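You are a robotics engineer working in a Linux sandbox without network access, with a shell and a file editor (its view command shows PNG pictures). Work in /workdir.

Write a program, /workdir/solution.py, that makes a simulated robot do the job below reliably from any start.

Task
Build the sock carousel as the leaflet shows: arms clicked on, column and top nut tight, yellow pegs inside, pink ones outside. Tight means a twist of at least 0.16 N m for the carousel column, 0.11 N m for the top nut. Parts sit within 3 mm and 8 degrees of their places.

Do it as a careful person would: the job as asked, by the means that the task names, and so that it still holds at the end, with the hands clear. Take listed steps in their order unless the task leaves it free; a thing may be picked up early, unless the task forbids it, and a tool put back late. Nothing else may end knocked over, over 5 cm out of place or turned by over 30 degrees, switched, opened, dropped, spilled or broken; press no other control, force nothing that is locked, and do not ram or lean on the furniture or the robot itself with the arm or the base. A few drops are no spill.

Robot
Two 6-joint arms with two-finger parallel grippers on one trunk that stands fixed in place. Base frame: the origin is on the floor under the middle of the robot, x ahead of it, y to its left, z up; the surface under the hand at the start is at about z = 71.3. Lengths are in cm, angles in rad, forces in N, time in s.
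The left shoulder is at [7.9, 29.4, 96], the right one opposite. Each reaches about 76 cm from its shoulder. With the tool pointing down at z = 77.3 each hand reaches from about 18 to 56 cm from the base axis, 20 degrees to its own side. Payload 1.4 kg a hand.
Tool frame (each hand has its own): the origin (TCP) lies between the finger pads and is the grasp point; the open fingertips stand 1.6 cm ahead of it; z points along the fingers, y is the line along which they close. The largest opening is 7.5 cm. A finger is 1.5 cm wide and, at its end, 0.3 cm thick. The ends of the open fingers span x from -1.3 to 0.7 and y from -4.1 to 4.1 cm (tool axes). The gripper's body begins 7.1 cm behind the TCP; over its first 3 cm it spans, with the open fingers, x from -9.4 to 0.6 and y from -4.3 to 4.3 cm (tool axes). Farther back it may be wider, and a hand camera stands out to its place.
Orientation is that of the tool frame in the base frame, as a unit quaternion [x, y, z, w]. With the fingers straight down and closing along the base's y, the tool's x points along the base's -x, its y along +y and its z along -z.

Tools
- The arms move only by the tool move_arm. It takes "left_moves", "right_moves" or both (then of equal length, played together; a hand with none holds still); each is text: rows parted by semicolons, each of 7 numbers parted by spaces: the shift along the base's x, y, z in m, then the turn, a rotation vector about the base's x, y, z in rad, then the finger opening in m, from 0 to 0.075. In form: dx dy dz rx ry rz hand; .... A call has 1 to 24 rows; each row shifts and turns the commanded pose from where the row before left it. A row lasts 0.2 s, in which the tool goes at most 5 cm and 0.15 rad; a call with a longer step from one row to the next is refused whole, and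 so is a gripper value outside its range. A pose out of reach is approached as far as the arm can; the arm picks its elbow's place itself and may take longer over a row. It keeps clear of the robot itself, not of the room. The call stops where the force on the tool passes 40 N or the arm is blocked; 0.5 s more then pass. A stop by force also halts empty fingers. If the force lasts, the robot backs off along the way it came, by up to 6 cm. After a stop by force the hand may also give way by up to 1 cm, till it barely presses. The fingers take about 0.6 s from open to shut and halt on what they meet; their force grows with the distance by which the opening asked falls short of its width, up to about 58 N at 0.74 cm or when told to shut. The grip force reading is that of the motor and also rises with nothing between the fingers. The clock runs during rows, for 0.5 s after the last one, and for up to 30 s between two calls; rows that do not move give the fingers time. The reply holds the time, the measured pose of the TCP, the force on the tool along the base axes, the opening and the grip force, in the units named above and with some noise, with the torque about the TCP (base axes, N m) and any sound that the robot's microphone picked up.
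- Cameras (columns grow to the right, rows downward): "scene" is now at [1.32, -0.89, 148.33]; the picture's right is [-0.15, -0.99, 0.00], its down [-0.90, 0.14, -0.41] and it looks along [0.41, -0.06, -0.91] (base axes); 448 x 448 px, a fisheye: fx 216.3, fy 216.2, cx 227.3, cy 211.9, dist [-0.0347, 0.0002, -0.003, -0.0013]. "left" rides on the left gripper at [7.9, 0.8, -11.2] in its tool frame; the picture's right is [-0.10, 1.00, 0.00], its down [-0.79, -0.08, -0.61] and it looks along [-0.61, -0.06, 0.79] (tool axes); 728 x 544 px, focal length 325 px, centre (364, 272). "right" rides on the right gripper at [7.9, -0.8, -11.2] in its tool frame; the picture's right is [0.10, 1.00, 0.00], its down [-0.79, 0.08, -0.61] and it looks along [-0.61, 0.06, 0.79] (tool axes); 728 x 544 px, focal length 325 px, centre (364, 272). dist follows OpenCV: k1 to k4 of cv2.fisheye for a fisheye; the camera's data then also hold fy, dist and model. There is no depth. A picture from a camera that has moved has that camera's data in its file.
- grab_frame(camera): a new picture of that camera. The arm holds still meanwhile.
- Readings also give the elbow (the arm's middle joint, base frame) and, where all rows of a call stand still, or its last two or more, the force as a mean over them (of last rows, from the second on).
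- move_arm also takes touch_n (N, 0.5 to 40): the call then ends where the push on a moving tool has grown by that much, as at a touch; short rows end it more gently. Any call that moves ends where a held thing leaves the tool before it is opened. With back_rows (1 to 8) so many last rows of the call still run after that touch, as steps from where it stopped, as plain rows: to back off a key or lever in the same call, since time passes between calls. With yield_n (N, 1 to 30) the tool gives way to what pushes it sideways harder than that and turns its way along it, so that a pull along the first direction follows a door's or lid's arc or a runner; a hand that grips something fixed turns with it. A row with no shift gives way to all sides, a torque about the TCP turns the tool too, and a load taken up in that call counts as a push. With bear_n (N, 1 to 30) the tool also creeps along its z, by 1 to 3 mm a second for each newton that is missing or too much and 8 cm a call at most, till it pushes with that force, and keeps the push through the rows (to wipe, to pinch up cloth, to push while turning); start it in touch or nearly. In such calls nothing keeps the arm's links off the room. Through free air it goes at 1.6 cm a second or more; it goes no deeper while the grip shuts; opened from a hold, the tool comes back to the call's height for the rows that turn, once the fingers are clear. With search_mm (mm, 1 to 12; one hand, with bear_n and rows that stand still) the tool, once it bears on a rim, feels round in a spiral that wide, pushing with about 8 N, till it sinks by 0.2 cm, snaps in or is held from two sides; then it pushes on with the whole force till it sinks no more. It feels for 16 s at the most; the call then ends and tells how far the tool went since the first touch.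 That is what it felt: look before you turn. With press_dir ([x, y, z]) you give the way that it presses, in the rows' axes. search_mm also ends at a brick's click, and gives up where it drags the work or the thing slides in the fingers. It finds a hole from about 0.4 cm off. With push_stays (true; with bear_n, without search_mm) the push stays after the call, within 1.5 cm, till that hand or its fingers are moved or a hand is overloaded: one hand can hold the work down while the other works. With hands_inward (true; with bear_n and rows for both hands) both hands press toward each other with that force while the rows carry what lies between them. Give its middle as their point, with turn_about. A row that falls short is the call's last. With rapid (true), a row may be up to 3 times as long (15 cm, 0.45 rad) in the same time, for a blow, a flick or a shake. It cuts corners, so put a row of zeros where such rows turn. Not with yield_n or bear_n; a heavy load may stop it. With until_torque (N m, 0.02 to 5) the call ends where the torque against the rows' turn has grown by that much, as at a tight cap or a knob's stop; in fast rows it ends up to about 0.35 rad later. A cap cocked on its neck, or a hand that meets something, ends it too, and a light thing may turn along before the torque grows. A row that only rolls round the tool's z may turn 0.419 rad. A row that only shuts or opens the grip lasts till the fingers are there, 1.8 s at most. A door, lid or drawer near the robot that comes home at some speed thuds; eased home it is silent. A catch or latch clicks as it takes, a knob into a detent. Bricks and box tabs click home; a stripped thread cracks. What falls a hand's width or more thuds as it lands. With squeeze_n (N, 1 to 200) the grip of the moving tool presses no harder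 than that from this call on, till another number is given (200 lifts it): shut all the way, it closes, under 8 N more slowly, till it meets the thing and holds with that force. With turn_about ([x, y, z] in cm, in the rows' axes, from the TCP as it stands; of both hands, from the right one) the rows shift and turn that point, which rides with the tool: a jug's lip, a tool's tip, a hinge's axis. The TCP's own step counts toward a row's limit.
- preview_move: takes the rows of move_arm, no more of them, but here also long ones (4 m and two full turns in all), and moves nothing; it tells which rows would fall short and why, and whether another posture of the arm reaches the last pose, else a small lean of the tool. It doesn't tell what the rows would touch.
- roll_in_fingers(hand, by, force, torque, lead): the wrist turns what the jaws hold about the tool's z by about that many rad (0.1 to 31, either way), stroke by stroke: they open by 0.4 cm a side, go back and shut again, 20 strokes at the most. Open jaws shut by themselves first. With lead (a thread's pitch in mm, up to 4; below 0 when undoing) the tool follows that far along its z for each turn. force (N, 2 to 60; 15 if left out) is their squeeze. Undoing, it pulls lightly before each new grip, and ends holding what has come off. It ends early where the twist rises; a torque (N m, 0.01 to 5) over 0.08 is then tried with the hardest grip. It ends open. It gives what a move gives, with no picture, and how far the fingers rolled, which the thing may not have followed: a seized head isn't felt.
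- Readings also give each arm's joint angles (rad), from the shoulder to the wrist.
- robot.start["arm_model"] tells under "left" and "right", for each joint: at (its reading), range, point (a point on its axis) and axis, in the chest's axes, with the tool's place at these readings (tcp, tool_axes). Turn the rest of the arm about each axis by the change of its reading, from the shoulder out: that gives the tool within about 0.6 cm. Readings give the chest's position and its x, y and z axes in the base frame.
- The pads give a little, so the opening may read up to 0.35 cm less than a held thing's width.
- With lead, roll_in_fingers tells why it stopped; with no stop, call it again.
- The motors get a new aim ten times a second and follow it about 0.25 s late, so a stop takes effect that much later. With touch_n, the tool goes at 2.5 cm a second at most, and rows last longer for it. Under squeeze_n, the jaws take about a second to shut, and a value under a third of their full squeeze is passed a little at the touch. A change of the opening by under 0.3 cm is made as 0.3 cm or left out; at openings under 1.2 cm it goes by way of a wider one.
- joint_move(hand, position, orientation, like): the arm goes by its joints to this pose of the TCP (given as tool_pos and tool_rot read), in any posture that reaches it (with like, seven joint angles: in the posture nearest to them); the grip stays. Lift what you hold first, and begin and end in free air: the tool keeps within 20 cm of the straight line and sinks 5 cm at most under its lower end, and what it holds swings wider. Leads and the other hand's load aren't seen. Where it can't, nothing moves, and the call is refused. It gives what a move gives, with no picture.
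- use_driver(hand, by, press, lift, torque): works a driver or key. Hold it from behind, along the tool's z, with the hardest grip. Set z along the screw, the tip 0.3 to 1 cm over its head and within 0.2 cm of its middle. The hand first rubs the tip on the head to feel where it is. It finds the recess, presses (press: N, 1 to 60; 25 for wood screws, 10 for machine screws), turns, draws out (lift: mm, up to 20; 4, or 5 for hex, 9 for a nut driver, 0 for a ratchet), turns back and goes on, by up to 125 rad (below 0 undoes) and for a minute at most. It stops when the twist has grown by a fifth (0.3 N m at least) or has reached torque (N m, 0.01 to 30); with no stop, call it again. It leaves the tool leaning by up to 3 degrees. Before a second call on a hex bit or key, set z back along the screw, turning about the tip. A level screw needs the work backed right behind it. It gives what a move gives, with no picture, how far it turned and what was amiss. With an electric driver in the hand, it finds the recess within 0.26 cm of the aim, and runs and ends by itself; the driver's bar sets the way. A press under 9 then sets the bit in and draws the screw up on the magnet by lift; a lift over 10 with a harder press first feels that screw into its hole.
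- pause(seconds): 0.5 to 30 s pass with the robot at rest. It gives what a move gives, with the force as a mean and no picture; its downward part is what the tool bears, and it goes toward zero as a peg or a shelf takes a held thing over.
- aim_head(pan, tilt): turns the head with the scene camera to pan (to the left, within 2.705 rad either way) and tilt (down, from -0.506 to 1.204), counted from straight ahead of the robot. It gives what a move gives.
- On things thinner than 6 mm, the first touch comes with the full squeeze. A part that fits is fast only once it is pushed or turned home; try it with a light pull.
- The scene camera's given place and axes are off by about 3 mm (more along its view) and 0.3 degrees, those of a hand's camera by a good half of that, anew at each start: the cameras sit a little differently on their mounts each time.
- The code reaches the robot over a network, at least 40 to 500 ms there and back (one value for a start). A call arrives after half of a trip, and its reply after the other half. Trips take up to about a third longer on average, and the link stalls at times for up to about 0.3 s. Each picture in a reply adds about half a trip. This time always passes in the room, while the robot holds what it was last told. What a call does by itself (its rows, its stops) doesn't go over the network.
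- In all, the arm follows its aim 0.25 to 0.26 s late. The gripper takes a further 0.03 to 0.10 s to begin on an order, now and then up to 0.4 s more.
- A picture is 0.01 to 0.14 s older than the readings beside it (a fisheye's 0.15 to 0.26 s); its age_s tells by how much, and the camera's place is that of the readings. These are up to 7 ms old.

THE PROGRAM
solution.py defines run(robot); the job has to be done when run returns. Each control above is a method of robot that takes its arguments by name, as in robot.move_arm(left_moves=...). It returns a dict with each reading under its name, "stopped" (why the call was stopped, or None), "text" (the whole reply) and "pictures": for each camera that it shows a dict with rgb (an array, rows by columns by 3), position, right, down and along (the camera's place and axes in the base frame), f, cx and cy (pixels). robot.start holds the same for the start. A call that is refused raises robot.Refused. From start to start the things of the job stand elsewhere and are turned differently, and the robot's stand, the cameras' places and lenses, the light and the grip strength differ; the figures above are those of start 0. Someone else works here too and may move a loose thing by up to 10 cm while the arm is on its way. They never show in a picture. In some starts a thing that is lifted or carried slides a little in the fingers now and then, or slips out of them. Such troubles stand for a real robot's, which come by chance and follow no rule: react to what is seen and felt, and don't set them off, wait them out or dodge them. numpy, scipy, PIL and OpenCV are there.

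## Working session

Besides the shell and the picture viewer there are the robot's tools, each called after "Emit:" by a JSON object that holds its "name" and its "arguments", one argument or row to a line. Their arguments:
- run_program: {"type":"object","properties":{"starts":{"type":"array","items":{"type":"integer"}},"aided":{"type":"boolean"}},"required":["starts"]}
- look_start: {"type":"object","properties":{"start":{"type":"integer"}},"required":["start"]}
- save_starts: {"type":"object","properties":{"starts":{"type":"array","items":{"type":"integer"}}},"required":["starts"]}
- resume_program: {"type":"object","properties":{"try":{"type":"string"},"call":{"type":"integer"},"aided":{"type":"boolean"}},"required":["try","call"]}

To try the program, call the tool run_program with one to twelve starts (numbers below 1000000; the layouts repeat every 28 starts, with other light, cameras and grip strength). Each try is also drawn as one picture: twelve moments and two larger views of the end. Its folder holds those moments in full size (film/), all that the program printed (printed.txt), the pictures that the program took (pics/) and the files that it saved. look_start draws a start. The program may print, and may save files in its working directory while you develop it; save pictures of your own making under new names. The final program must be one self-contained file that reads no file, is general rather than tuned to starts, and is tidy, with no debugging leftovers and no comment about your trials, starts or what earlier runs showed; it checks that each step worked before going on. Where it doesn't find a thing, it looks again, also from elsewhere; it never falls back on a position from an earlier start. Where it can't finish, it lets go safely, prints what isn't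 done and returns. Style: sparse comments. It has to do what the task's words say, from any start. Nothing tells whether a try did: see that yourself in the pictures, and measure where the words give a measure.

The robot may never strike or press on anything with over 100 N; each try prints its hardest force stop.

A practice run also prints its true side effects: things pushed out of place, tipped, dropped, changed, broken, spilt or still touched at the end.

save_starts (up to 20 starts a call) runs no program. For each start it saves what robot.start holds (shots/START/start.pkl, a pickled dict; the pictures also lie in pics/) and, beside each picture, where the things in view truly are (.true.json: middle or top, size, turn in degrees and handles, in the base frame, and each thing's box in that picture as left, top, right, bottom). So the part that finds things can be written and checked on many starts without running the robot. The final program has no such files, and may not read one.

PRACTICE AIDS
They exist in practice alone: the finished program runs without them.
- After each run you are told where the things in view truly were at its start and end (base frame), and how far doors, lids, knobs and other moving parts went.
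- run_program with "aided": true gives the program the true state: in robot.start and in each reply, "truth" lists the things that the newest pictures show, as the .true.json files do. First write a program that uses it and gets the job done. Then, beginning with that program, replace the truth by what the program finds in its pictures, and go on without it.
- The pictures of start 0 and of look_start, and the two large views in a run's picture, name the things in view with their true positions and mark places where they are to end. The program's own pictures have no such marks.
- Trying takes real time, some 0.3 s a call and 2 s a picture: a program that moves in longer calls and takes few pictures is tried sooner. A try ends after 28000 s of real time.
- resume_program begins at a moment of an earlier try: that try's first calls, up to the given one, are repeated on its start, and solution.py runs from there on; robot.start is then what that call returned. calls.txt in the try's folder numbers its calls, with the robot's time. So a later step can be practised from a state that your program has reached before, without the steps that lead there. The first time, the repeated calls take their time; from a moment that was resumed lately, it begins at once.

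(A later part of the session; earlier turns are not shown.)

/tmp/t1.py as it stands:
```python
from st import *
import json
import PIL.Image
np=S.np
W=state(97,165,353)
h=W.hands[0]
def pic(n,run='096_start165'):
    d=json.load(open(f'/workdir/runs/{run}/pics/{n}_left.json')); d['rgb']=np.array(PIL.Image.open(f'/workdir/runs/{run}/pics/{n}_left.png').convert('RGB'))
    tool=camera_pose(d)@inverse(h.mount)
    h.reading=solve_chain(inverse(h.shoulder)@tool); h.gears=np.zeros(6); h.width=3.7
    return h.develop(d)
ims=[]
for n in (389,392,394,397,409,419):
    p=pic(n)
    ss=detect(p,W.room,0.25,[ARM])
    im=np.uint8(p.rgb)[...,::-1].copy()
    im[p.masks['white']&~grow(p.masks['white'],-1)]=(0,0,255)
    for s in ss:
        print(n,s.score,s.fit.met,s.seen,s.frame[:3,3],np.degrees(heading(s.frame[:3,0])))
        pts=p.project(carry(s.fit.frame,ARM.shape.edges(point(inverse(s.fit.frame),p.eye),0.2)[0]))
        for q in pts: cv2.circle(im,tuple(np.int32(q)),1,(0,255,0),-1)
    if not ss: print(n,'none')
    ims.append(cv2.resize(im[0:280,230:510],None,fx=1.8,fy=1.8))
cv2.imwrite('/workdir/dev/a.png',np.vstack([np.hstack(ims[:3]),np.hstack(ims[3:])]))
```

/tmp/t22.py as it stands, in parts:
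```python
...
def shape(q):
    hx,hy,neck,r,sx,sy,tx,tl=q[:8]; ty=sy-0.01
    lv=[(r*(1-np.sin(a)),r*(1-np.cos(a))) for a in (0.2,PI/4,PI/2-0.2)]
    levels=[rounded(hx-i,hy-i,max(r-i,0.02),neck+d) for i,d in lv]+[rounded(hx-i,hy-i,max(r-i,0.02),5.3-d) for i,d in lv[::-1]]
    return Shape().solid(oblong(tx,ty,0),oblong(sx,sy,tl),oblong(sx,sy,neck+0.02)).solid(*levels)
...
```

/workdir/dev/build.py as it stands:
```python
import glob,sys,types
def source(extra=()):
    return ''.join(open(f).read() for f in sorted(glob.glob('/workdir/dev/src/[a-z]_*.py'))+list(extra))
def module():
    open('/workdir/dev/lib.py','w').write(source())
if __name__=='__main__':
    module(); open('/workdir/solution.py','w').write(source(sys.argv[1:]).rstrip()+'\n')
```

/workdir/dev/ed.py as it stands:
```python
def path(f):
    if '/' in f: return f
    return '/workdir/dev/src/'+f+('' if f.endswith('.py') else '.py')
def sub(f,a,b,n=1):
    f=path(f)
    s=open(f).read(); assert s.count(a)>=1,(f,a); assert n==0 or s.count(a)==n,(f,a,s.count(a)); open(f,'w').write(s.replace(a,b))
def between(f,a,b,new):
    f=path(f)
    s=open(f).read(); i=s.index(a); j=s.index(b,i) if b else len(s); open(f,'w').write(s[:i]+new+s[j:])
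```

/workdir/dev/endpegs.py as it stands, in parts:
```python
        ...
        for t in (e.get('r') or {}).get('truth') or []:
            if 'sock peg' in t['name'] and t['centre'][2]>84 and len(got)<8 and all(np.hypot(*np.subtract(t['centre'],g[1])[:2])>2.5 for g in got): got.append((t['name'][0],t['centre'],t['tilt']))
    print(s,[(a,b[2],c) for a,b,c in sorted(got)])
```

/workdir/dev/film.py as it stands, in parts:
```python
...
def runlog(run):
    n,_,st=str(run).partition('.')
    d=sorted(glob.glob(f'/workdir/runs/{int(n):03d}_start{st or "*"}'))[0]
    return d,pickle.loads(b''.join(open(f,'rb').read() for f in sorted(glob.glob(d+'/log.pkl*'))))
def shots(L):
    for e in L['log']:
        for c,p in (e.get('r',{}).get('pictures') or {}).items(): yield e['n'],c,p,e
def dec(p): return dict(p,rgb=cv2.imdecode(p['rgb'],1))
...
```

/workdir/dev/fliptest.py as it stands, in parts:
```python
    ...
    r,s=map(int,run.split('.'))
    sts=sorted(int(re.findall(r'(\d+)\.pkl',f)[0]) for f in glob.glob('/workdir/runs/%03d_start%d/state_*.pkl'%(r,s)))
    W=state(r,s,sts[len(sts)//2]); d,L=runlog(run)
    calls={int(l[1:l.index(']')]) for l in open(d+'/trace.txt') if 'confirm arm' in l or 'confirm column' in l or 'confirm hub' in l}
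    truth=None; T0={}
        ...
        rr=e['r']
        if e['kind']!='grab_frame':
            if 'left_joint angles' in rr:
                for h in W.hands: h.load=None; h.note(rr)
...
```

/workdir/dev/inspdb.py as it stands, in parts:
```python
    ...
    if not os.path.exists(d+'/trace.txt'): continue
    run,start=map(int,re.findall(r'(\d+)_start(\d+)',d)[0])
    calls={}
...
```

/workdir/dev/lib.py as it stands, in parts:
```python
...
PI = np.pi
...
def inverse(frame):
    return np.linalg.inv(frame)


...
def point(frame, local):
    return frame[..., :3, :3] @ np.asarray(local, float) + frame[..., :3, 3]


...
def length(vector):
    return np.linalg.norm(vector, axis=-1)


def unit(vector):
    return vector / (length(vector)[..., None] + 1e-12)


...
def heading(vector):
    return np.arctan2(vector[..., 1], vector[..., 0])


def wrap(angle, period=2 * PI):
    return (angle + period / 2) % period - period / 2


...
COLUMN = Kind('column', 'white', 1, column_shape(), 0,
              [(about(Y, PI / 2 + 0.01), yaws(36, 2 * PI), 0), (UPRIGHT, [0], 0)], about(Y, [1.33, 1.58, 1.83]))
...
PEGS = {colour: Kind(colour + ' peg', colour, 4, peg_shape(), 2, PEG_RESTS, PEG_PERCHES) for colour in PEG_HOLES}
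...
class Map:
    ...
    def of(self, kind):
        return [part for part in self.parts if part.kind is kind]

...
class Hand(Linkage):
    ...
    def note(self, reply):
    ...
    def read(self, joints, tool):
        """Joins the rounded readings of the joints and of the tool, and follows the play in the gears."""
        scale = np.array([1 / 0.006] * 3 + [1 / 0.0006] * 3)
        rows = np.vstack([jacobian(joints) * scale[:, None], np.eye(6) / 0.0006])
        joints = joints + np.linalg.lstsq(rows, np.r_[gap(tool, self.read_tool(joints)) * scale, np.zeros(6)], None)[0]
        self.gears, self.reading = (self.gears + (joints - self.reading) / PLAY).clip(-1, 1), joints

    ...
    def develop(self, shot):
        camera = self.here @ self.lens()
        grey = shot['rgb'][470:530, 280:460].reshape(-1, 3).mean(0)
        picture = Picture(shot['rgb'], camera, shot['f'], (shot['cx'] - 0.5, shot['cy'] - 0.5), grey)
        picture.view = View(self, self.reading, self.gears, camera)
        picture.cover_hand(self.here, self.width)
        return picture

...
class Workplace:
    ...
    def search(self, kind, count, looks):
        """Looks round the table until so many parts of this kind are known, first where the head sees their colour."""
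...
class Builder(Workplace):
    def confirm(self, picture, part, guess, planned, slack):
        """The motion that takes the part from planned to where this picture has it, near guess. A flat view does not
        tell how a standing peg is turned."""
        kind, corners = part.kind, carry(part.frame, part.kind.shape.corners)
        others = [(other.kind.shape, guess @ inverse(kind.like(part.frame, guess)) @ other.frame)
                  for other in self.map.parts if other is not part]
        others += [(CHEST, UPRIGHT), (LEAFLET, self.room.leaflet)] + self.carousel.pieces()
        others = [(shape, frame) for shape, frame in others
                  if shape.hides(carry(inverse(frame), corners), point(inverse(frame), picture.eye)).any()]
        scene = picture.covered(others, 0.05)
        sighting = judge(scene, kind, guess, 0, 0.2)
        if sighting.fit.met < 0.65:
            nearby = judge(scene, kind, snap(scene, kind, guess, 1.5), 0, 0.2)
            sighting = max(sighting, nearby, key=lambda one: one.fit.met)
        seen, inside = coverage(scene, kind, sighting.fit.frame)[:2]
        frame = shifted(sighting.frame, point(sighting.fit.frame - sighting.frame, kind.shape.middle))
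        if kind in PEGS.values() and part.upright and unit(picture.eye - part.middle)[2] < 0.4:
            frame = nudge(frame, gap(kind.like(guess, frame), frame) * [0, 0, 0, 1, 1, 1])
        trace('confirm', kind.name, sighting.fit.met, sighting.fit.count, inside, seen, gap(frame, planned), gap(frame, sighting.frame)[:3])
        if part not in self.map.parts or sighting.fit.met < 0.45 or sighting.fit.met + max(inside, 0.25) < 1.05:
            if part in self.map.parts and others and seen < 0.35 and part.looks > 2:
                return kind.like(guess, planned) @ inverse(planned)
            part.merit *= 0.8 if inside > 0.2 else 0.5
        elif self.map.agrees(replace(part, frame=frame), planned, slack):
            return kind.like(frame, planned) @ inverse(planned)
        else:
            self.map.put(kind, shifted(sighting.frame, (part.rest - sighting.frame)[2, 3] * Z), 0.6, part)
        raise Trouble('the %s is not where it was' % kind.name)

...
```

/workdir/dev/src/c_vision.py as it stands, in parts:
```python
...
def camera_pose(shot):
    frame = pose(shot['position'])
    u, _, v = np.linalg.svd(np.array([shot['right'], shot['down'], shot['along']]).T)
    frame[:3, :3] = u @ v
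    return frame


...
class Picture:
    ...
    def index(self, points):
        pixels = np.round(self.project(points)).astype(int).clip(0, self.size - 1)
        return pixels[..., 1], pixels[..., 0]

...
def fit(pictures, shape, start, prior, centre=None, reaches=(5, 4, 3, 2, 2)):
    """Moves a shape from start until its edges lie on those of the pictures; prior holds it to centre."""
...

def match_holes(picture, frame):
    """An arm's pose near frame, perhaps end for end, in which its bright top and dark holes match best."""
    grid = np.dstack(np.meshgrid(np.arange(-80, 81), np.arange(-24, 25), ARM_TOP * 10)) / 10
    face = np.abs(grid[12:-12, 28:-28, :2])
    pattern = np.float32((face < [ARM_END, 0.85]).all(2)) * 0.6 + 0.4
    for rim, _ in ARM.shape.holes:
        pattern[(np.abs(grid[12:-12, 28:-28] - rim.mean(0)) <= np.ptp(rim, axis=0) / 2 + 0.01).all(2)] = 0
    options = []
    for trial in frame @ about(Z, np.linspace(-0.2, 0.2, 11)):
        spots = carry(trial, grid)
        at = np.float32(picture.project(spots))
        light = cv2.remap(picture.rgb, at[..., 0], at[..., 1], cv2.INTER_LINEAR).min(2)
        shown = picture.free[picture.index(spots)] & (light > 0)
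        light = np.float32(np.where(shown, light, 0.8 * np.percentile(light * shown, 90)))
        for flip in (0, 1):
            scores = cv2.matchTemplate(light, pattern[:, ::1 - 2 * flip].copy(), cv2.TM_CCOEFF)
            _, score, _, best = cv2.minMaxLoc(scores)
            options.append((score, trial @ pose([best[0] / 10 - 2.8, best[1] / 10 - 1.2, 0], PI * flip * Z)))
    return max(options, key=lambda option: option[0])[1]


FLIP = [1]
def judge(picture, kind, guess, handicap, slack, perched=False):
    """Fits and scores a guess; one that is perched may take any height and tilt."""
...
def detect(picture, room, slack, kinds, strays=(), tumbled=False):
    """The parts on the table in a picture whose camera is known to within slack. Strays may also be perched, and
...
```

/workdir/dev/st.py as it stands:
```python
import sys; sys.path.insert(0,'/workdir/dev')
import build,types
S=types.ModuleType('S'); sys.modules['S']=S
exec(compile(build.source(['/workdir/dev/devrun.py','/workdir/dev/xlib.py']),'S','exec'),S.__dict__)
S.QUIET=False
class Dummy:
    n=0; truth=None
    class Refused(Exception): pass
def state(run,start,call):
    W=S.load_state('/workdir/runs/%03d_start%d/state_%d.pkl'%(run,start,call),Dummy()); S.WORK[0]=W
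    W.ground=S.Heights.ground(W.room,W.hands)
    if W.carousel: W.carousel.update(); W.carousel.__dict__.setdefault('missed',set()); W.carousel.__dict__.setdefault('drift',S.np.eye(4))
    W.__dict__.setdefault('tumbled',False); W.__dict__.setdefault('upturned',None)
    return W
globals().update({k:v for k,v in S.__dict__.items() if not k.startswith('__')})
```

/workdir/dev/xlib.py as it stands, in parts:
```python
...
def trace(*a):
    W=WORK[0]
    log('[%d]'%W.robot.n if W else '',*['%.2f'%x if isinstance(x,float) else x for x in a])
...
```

```bash
cd /workdir && cp dev/src095/c_vision.py dev/src/c_vision.py && cat > /tmp/e.py <<'E'
from ed import *
sub('c_vision',"def match_holes(picture, frame):","FLIP = [1]\ndef match_holes(picture, frame, again=True):")
sub('c_vision',"""    return max(options, key=lambda option: option[0])[1]


def judge""","""    found = max(options, key=lambda option: option[0])[1]
    return match_holes(picture, found, False) if FLIP[0] and again and length((found - frame)[:3, 3]) > 1.8 else found


def judge""")
E
dev/py /tmp/e.py; dev/py /tmp/t1.py
(dev/py dev/fliptest.py 95.151 95.152 95.153 95.154 95.155 95.156 97.165 93.139 93.140 93.141 93.142 93.143 93.144 > /tmp/o1.txt 2>&1 &  dev/py dev/fliptest.py 95.157 95.158 95.159 95.160 95.161 95.162 97.163 93.145 93.146 93.147 93.148 93.149 93.150 > /tmp/o2.txt 2>&1; wait); cat /tmp/o1.txt /tmp/o2.txt | awk '/False/ || !/1: .*0: |0: .*1: /' ; wc -l /tmp/o1.txt /tmp/o2.txt
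```

```text
389 0.9959749806287005 0.9932885906040269 0.999999837741386 [34.7  -4.44 74.  ] 163.9939833863327
392 0.9936944242361684 0.9923664122137404 0.898500614917449 [34.87 -4.33 74.  ] 164.1395463895873
394 0.9809938280394433 0.9865771812080537 0.9999997981836936 [35.09 -4.74 74.  ] 164.07006006013242
397 0.9941851375086281 0.9928057553956835 0.9999998367347205 [34.7  -4.46 74.  ] 163.95511310961922
409 0.9826271489426464 0.991304347826087 0.999999715828441 [34.72 -4.51 74.  ] 164.01121403032593
419 0.9947692359223433 0.993103448275862 0.9999998401534782 [34.96 -4.43 74.  ] 164.6351075187089
95.153 22 {0: (False, 2.76, 0.54, 1.0, 0.52), 1: (False, 2.76, 0.54, 1.0, 0.52)}
95.154 25 {0: (False, 0.61, 0.83, 1.0, 0.72), 1: (False, 0.61, 0.83, 1.0, 0.72)}
95.155 257 {0: (False, 0.68, 0.85, 1.0, 0.91), 1: (True, 0.72, 0.99, 1.0, 1.0)}
97.165 285 {1: (False, 1.08, 0.66, 1.0, 0.67)}
93.142 319 {0: (False, 0.44, 0.83, 1.0, 0.9), 1: (True, 0.43, 0.99, 1.0, 1.0)}
93.143 500 {1: (False, 1.2, 0.75, 1.0, 0.71)}
93.144 28 {0: (False, 0.99, 0.82, 1.0, 0.59), 1: (True, 0.98, 0.84, 1.0, 0.61)}
93.144 48 {0: (False, 0.5, 0.85, 0.99, 0.64), 1: (False, 0.5, 0.85, 0.99, 0.64)}
93.144 50 {0: (False, 0.96, 0.89, 0.91, 0.66), 1: (False, 0.96, 0.89, 0.91, 0.66)}
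93.144 341 {0: (False, 2.97, 0.66, 1.0, 0.68), 1: (False, 2.97, 0.66, 1.0, 0.68)}
663 [8, 7]
95.159 15 {1: (True, 0.49, 0.59, 0.57, 0.65)}
95.160 19 {0: (True, 2.09, 0.81, 1.0, 0.75), 1: (False, 1.44, 0.78, 1.0, 0.67)}
95.160 37 {0: (False, 0.24, 0.77, 1.0, 0.67), 1: (False, 0.24, 0.77, 1.0, 0.67)}
97.163 341 {0: (False, 1.75, 0.71, 1.0, 0.65), 1: (True, 0.14, 0.99, 1.0, 0.99)}
93.146 98 {0: (False, 0.44, 0.85, 1.0, 0.8), 1: (True, 0.07, 0.92, 1.0, 0.88)}
93.146 226 {1: (True, 0.07, 0.88, 0.91, 0.58)}
93.146 369 {0: (False, 0.39, 0.67, 1.0, 0.57), 1: (False, 0.17, 0.66, 1.0, 0.56)}
93.147 73 {0: (False, 1.06, 0.86, 1.0, 0.75), 1: (False, 1.06, 0.86, 1.0, 0.75)}
93.147 291 {0: (False, 0.6, 0.86, 1.0, 0.93), 1: (True, 0.62, 0.99, 1.0, 1.0)}
93.148 33 {0: (False, 1.48, 0.86, 0.96, 0.77), 1: (False, 1.48, 0.86, 0.96, 0.77)}
732 [7, 5]
  16 /tmp/o1.txt
  15 /tmp/o2.txt
  31 total
```

```bash
cd /workdir && cat > /tmp/e.py <<'E'
from ed import *
sub('c_vision',"def match_holes(picture, frame, again=True):","def match_holes(picture, frame, tries=3):")
sub('c_vision',"match_holes(picture, found, False) if FLIP[0] and again and length((found - frame)[:3, 3]) > 1.8 else found","match_holes(picture, found, tries - 1) if FLIP[0] and tries > 1 and length((found - frame)[:3, 3]) > 1.8 else found")
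E
dev/py /tmp/e.py
(dev/py dev/fliptest.py 95.155 97.165 93.142 93.143 93.144 92.132 92.133 92.134 > /tmp/o1.txt 2>&1 &  dev/py dev/fliptest.py 95.160 97.163 93.146 93.147 92.135 92.136 92.137 92.138 > /tmp/o2.txt 2>&1; wait); cat /tmp/o1.txt /tmp/o2.txt
```

```text
95.155 257 {0: (False, 0.68, 0.85, 1.0, 0.91), 1: (True, 0.72, 0.99, 1.0, 1.0)}
97.165 40 {0: (True, 0.16, 0.94, 1.0, 0.63), 1: (True, 0.14, 0.98, 1.0, 0.65)}
97.165 285 {1: (True, 0.06, 0.99, 1.0, 0.99)}
93.142 319 {0: (False, 0.44, 0.83, 1.0, 0.9), 1: (True, 0.43, 0.99, 1.0, 1.0)}
93.143 500 {1: (True, 0.67, 0.99, 1.0, 0.99)}
93.144 28 {0: (True, 0.7, 0.95, 1.0, 0.68), 1: (True, 0.74, 0.98, 1.0, 0.69)}
93.144 28 {0: (False, 0.99, 0.82, 1.0, 0.59), 1: (True, 0.98, 0.84, 1.0, 0.61)}
93.144 48 {0: (False, 0.5, 0.85, 0.99, 0.64), 1: (False, 0.5, 0.85, 0.99, 0.64)}
93.144 50 {0: (False, 0.96, 0.89, 0.91, 0.66), 1: (False, 0.96, 0.89, 0.91, 0.66)}
93.144 341 {0: (False, 2.97, 0.66, 1.0, 0.68), 1: (False, 2.97, 0.66, 1.0, 0.68)}
92.132 22 {0: (False, 1.23, 0.67, 0.98, 0.64), 1: (False, 1.23, 0.67, 0.98, 0.64)}
92.132 321 {0: (False, 0.97, 0.92, 0.89, 0.88), 1: (False, 0.97, 0.92, 0.89, 0.88)}
92.133 29 {0: (True, 0.3, 0.98, 1.0, 0.56), 1: (True, 0.29, 0.98, 1.0, 0.56)}
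92.133 41 {0: (True, 0.24, 0.96, 1.0, 0.67), 1: (True, 0.24, 0.94, 1.0, 0.66)}
92.133 69 {0: (True, 0.82, 0.97, 0.66, 0.79), 1: (True, 0.83, 0.97, 0.66, 0.79)}
92.133 72 {0: (True, 0.66, 0.96, 0.72, 0.8), 1: (True, 0.67, 0.98, 0.72, 0.81)}
92.133 328 {0: (False, 1.79, 0.57, 1.0, 0.54), 1: (False, 1.79, 0.57, 1.0, 0.54)}
92.134 30 {0: (True, 0.96, 0.98, 0.95, 0.74), 1: (True, 0.97, 0.98, 0.95, 0.73)}
92.134 32 {0: (False, 0.36, 0.74, 1.0, 0.65), 1: (False, 0.36, 0.74, 1.0, 0.65)}
92.134 73 {0: (True, 0.79, 0.79, 1.0, 0.78), 1: (True, 0.22, 0.99, 1.0, 1.0)}
92.134 328 {0: (True, 0.77, 0.6, 1.0, 0.61), 1: (True, 0.28, 0.87, 1.0, 0.79)}
92.134 328 {0: (True, 0.22, 0.83, 0.97, 0.79), 1: (True, 0.22, 0.82, 0.97, 0.79)}
92.134 379 {0: (True, 0.48, 0.84, 0.93, 0.67), 1: (True, 0.36, 0.85, 0.93, 0.67)}
443 [10, 7]
95.160 19 {0: (True, 2.09, 0.81, 1.0, 0.75), 1: (False, 1.44, 0.78, 1.0, 0.67)}
95.160 37 {0: (False, 0.24, 0.77, 1.0, 0.67), 1: (False, 0.24, 0.77, 1.0, 0.67)}
95.160 209 {0: (True, 0.95, 0.97, 0.55, 0.84), 1: (True, 0.92, 0.97, 0.55, 0.84)}
97.163 341 {0: (False, 1.75, 0.71, 1.0, 0.65), 1: (True, 0.14, 0.99, 1.0, 0.99)}
93.146 98 {0: (False, 0.44, 0.85, 1.0, 0.8), 1: (True, 0.07, 0.92, 1.0, 0.88)}
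93.146 226 {1: (True, 0.07, 0.88, 0.91, 0.58)}
93.146 369 {0: (False, 0.39, 0.67, 1.0, 0.57), 1: (False, 0.17, 0.66, 1.0, 0.56)}
93.147 31 {0: (True, 0.45, 0.97, 1.0, 0.56), 1: (True, 0.46, 0.98, 1.0, 0.56)}
93.147 73 {0: (False, 1.06, 0.86, 1.0, 0.75), 1: (False, 1.06, 0.86, 1.0, 0.75)}
93.147 291 {0: (False, 0.6, 0.86, 1.0, 0.93), 1: (True, 0.62, 0.99, 1.0, 1.0)}
92.135 17 {0: (True, 0.25, 0.87, 1.0, 0.57), 1: (True, 0.25, 0.85, 1.0, 0.56)}
92.135 70 {0: (True, 0.03, 0.99, 1.0, 0.74), 1: (True, 0.03, 0.99, 1.0, 0.73)}
92.135 250 {1: (True, 0.21, 0.99, 0.99, 0.74)}
92.137 33 {0: (True, 0.58, 0.96, 1.0, 0.61), 1: (True, 0.59, 0.94, 1.0, 0.6)}
92.137 33 {0: (True, 0.55, 0.98, 0.84, 0.78), 1: (True, 0.54, 0.98, 0.84, 0.78)}
92.137 401 {0: (False, 0.38, 0.84, 1.0, 0.81), 1: (True, 0.51, 0.99, 1.0, 0.99)}
92.138 93 {0: (True, 0.28, 0.99, 1.0, 0.83), 1: (True, 0.27, 0.99, 1.0, 0.83)}
485 [7, 4]
```

```bash
cd /workdir && cat > /tmp/e.py <<'E'
from ed import *
sub('c_vision',"FLIP = [1]\n","")
sub('c_vision',"""    return match_holes(picture, found, tries - 1) if FLIP[0] and tries > 1 and length((found - frame)[:3, 3]) > 1.8 else found
""","""    settled = tries == 1 or length((found - frame)[:3, 3]) < 1.8
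    return found if settled else match_holes(picture, found, tries - 1)
""")
sub('h_build',"""        if part not in self.map.parts or sighting.fit.met < 0.45 or sighting.fit.met + max(inside, 0.25) < 1.05:
""","""        enough = np.clip(1.05 - inside, 0.45, 0.68 if kind is COLUMN else 0.8)
        if part not in self.map.parts or sighting.fit.met < enough:
""")
E
dev/py /tmp/e.py; diff -r dev/src dev/src095
cat > dev/pegswap.py <<'E'
import sys,glob,re,pickle
from st import *
from film import runlog,dec
np=S.np
for d in sorted(sum((glob.glob('/workdir/runs/%s_start*'%r) for r in sys.argv[1:]),[])):
    ev=[(int(l[1:l.index(']')]),l.split()[2]) for l in open(d+'/trace.txt') if re.search(r'confirm \w+ peg',l) and float(l.split()[6])<0.1]
    if not ev: continue
    r,s=map(int,re.findall(r'(\d+)_start(\d+)',d)[0]); run='%d.%d'%(r,s)
    sts=sorted(int(re.findall(r'(\d+)\.pkl',f)[0]) for f in glob.glob(d+'/state_*.pkl'))
    _,L=runlog(run)
    for n,col in ev:
        W=state(r,s,max(k for k in sts if k<=n))
        for e in L['log']:
            if 'r' not in e or e['n']>n or e['n']<n-8: continue
            rr=e['r']
            if e['kind']!='grab_frame':
                if 'left_joint angles' in rr:
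                    for h in W.hands: h.load=None; h.note(rr)
            elif e['n']==n:
                c=e['kw']['camera']; h=W.hands[c=='right']; shot=dec(rr['pictures'][c])
                h.read(h.reading,camera_pose(shot)@inverse(h.mount)); p=h.develop(shot)
                aim=point(h.here,7*Z)
                T=[t for t in rr.get('truth') or [] if t['name']==col+' sock peg']
                if not T: print(run,n,'no truth'); continue
                t=min(T,key=lambda t:length(np.array(t['centre'])-aim)); c=np.array(t['centre'])
                f=lambda fr:'%.1fcm %+.0f°'%(length((point(fr,PEGS[col].shape.middle)-c)[:2]),np.degrees(wrap(heading(fr[:3,0])-np.radians(t['yaw']),PI)))
                old=min(W.map.of(PEGS[col]),key=lambda q:length(q.middle-c),default=None)
                new=min(detect(p,W.room,0.25,[PEGS[col]]),key=lambda g:length(g.frame[:3,3]-c),default=None)
                print(run,n,col,'old',old and (f(old.frame),round(old.merit,2),old.looks),'new',new and (f(new.frame),round(new.score,2),round(new.fit.met,2)),'sight %.2f'%unit(p.eye-c)[2],flush=True)
E
(dev/py dev/pegswap.py 092 097 > /tmp/o1.txt 2>&1 & dev/py dev/pegswap.py 093 095 > /tmp/o2.txt 2>&1; wait); cat /tmp/o1.txt /tmp/o2.txt | sed 's/np.float64//g'
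```

```text
diff -r dev/src/c_vision.py dev/src095/c_vision.py
323c323
< def match_holes(picture, frame, tries=3):
---
> def match_holes(picture, frame):
341,343c341
<     found = max(options, key=lambda option: option[0])[1]
<     settled = tries == 1 or length((found - frame)[:3, 3]) < 1.8
<     return found if settled else match_holes(picture, found, tries - 1)
---
>     return max(options, key=lambda option: option[0])[1]
diff -r dev/src/h_build.py dev/src095/h_build.py
341,342c341
<         enough = np.clip(1.05 - inside, 0.45, 0.68 if kind is COLUMN else 0.8)
<         if part not in self.map.parts or sighting.fit.met < enough:
---
>         if part not in self.map.parts or sighting.fit.met < 0.45 or sighting.fit.met + max(inside, 0.25) < 1.05:
92.128 623 yellow old ('0.4cm +38°', (0.75), 1) new ('0.2cm -0°', (0.95), (0.92)) sight 0.77
92.130 855 yellow old ('1.3cm +9°', (0.54), 1) new ('3.7cm -1°', (0.51), (0.53)) sight 0.34
92.132 981 pink old ('28.6cm -11°', (0.96), 10) new ('1.0cm -0°', (0.91), (0.96)) sight 0.99
92.133 1025 yellow old ('0.4cm +22°', (0.69), 1) new ('0.1cm -0°', (0.93), (0.91)) sight 0.55
92.134 113 pink old ('0.1cm -63°', (0.65), 1) new ('0.2cm +0°', (0.95), (0.95)) sight 0.86
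92.134 1364 pink old ('7.7cm +29°', (0.63), 1) new None sight 0.74
92.135 494 yellow old ('0.1cm -70°', (0.72), 1) new ('0.1cm +2°', (0.95), (0.96)) sight 0.67
92.137 45 yellow old ('0.6cm +61°', (0.6), 1) new ('0.6cm -0°', (0.95), (0.96)) sight 0.76
92.138 915 pink old ('0.3cm +65°', (0.78), 1) new ('0.4cm -1°', (0.97), (0.96)) sight 0.88
97.163 48 pink old ('0.2cm +53°', (0.75), 1) new ('0.4cm -1°', (0.93), (0.92)) sight 0.92
97.163 748 pink old ('0.5cm -39°', (0.69), 1) new ('0.2cm +1°', (0.99), (0.98)) sight 0.76
93.141 680 pink old ('0.4cm -73°', (0.75), 1) new ('0.1cm -1°', (0.95), (0.95)) sight 0.76
93.141 755 pink old ('0.2cm -73°', (0.72), 1) new ('0.1cm -2°', (0.94), (0.93)) sight 0.76
93.144 663 pink old ('0.6cm +61°', (0.66), 1) new ('0.5cm +1°', (0.95), (0.94)) sight 0.75
93.146 736 pink old ('0.2cm -65°', (0.72), 2) new ('0.1cm +1°', (0.89), (0.89)) sight 0.54
93.150 759 yellow old ('0.5cm -65°', (0.79), 1) new ('0.7cm +1°', (0.94), (0.94)) sight 0.77
95.152 613 yellow old ('0.5cm +1°', 0.7, 1) new ('0.2cm +1°', (0.91), (0.94)) sight 0.94
95.154 836 pink old ('0.4cm +71°', (0.63), 1) new ('0.8cm -0°', (0.95), (0.98)) sight 0.53
95.158 914 pink old ('0.3cm +33°', (0.67), 1) new ('0.4cm -1°', (0.92), (0.89)) sight 0.76
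95.161 788 pink old ('0.2cm +39°', (0.72), 1) new ('0.4cm -3°', (0.93), (0.89)) sight 0.22
```

```bash
cd /workdir && rm -rf dev/src098 && cp -r dev/src dev/src098 && dev/go; df -h /workdir | tail -1
```

```text
/dev/vda        252G   41G   41G  51% /
```

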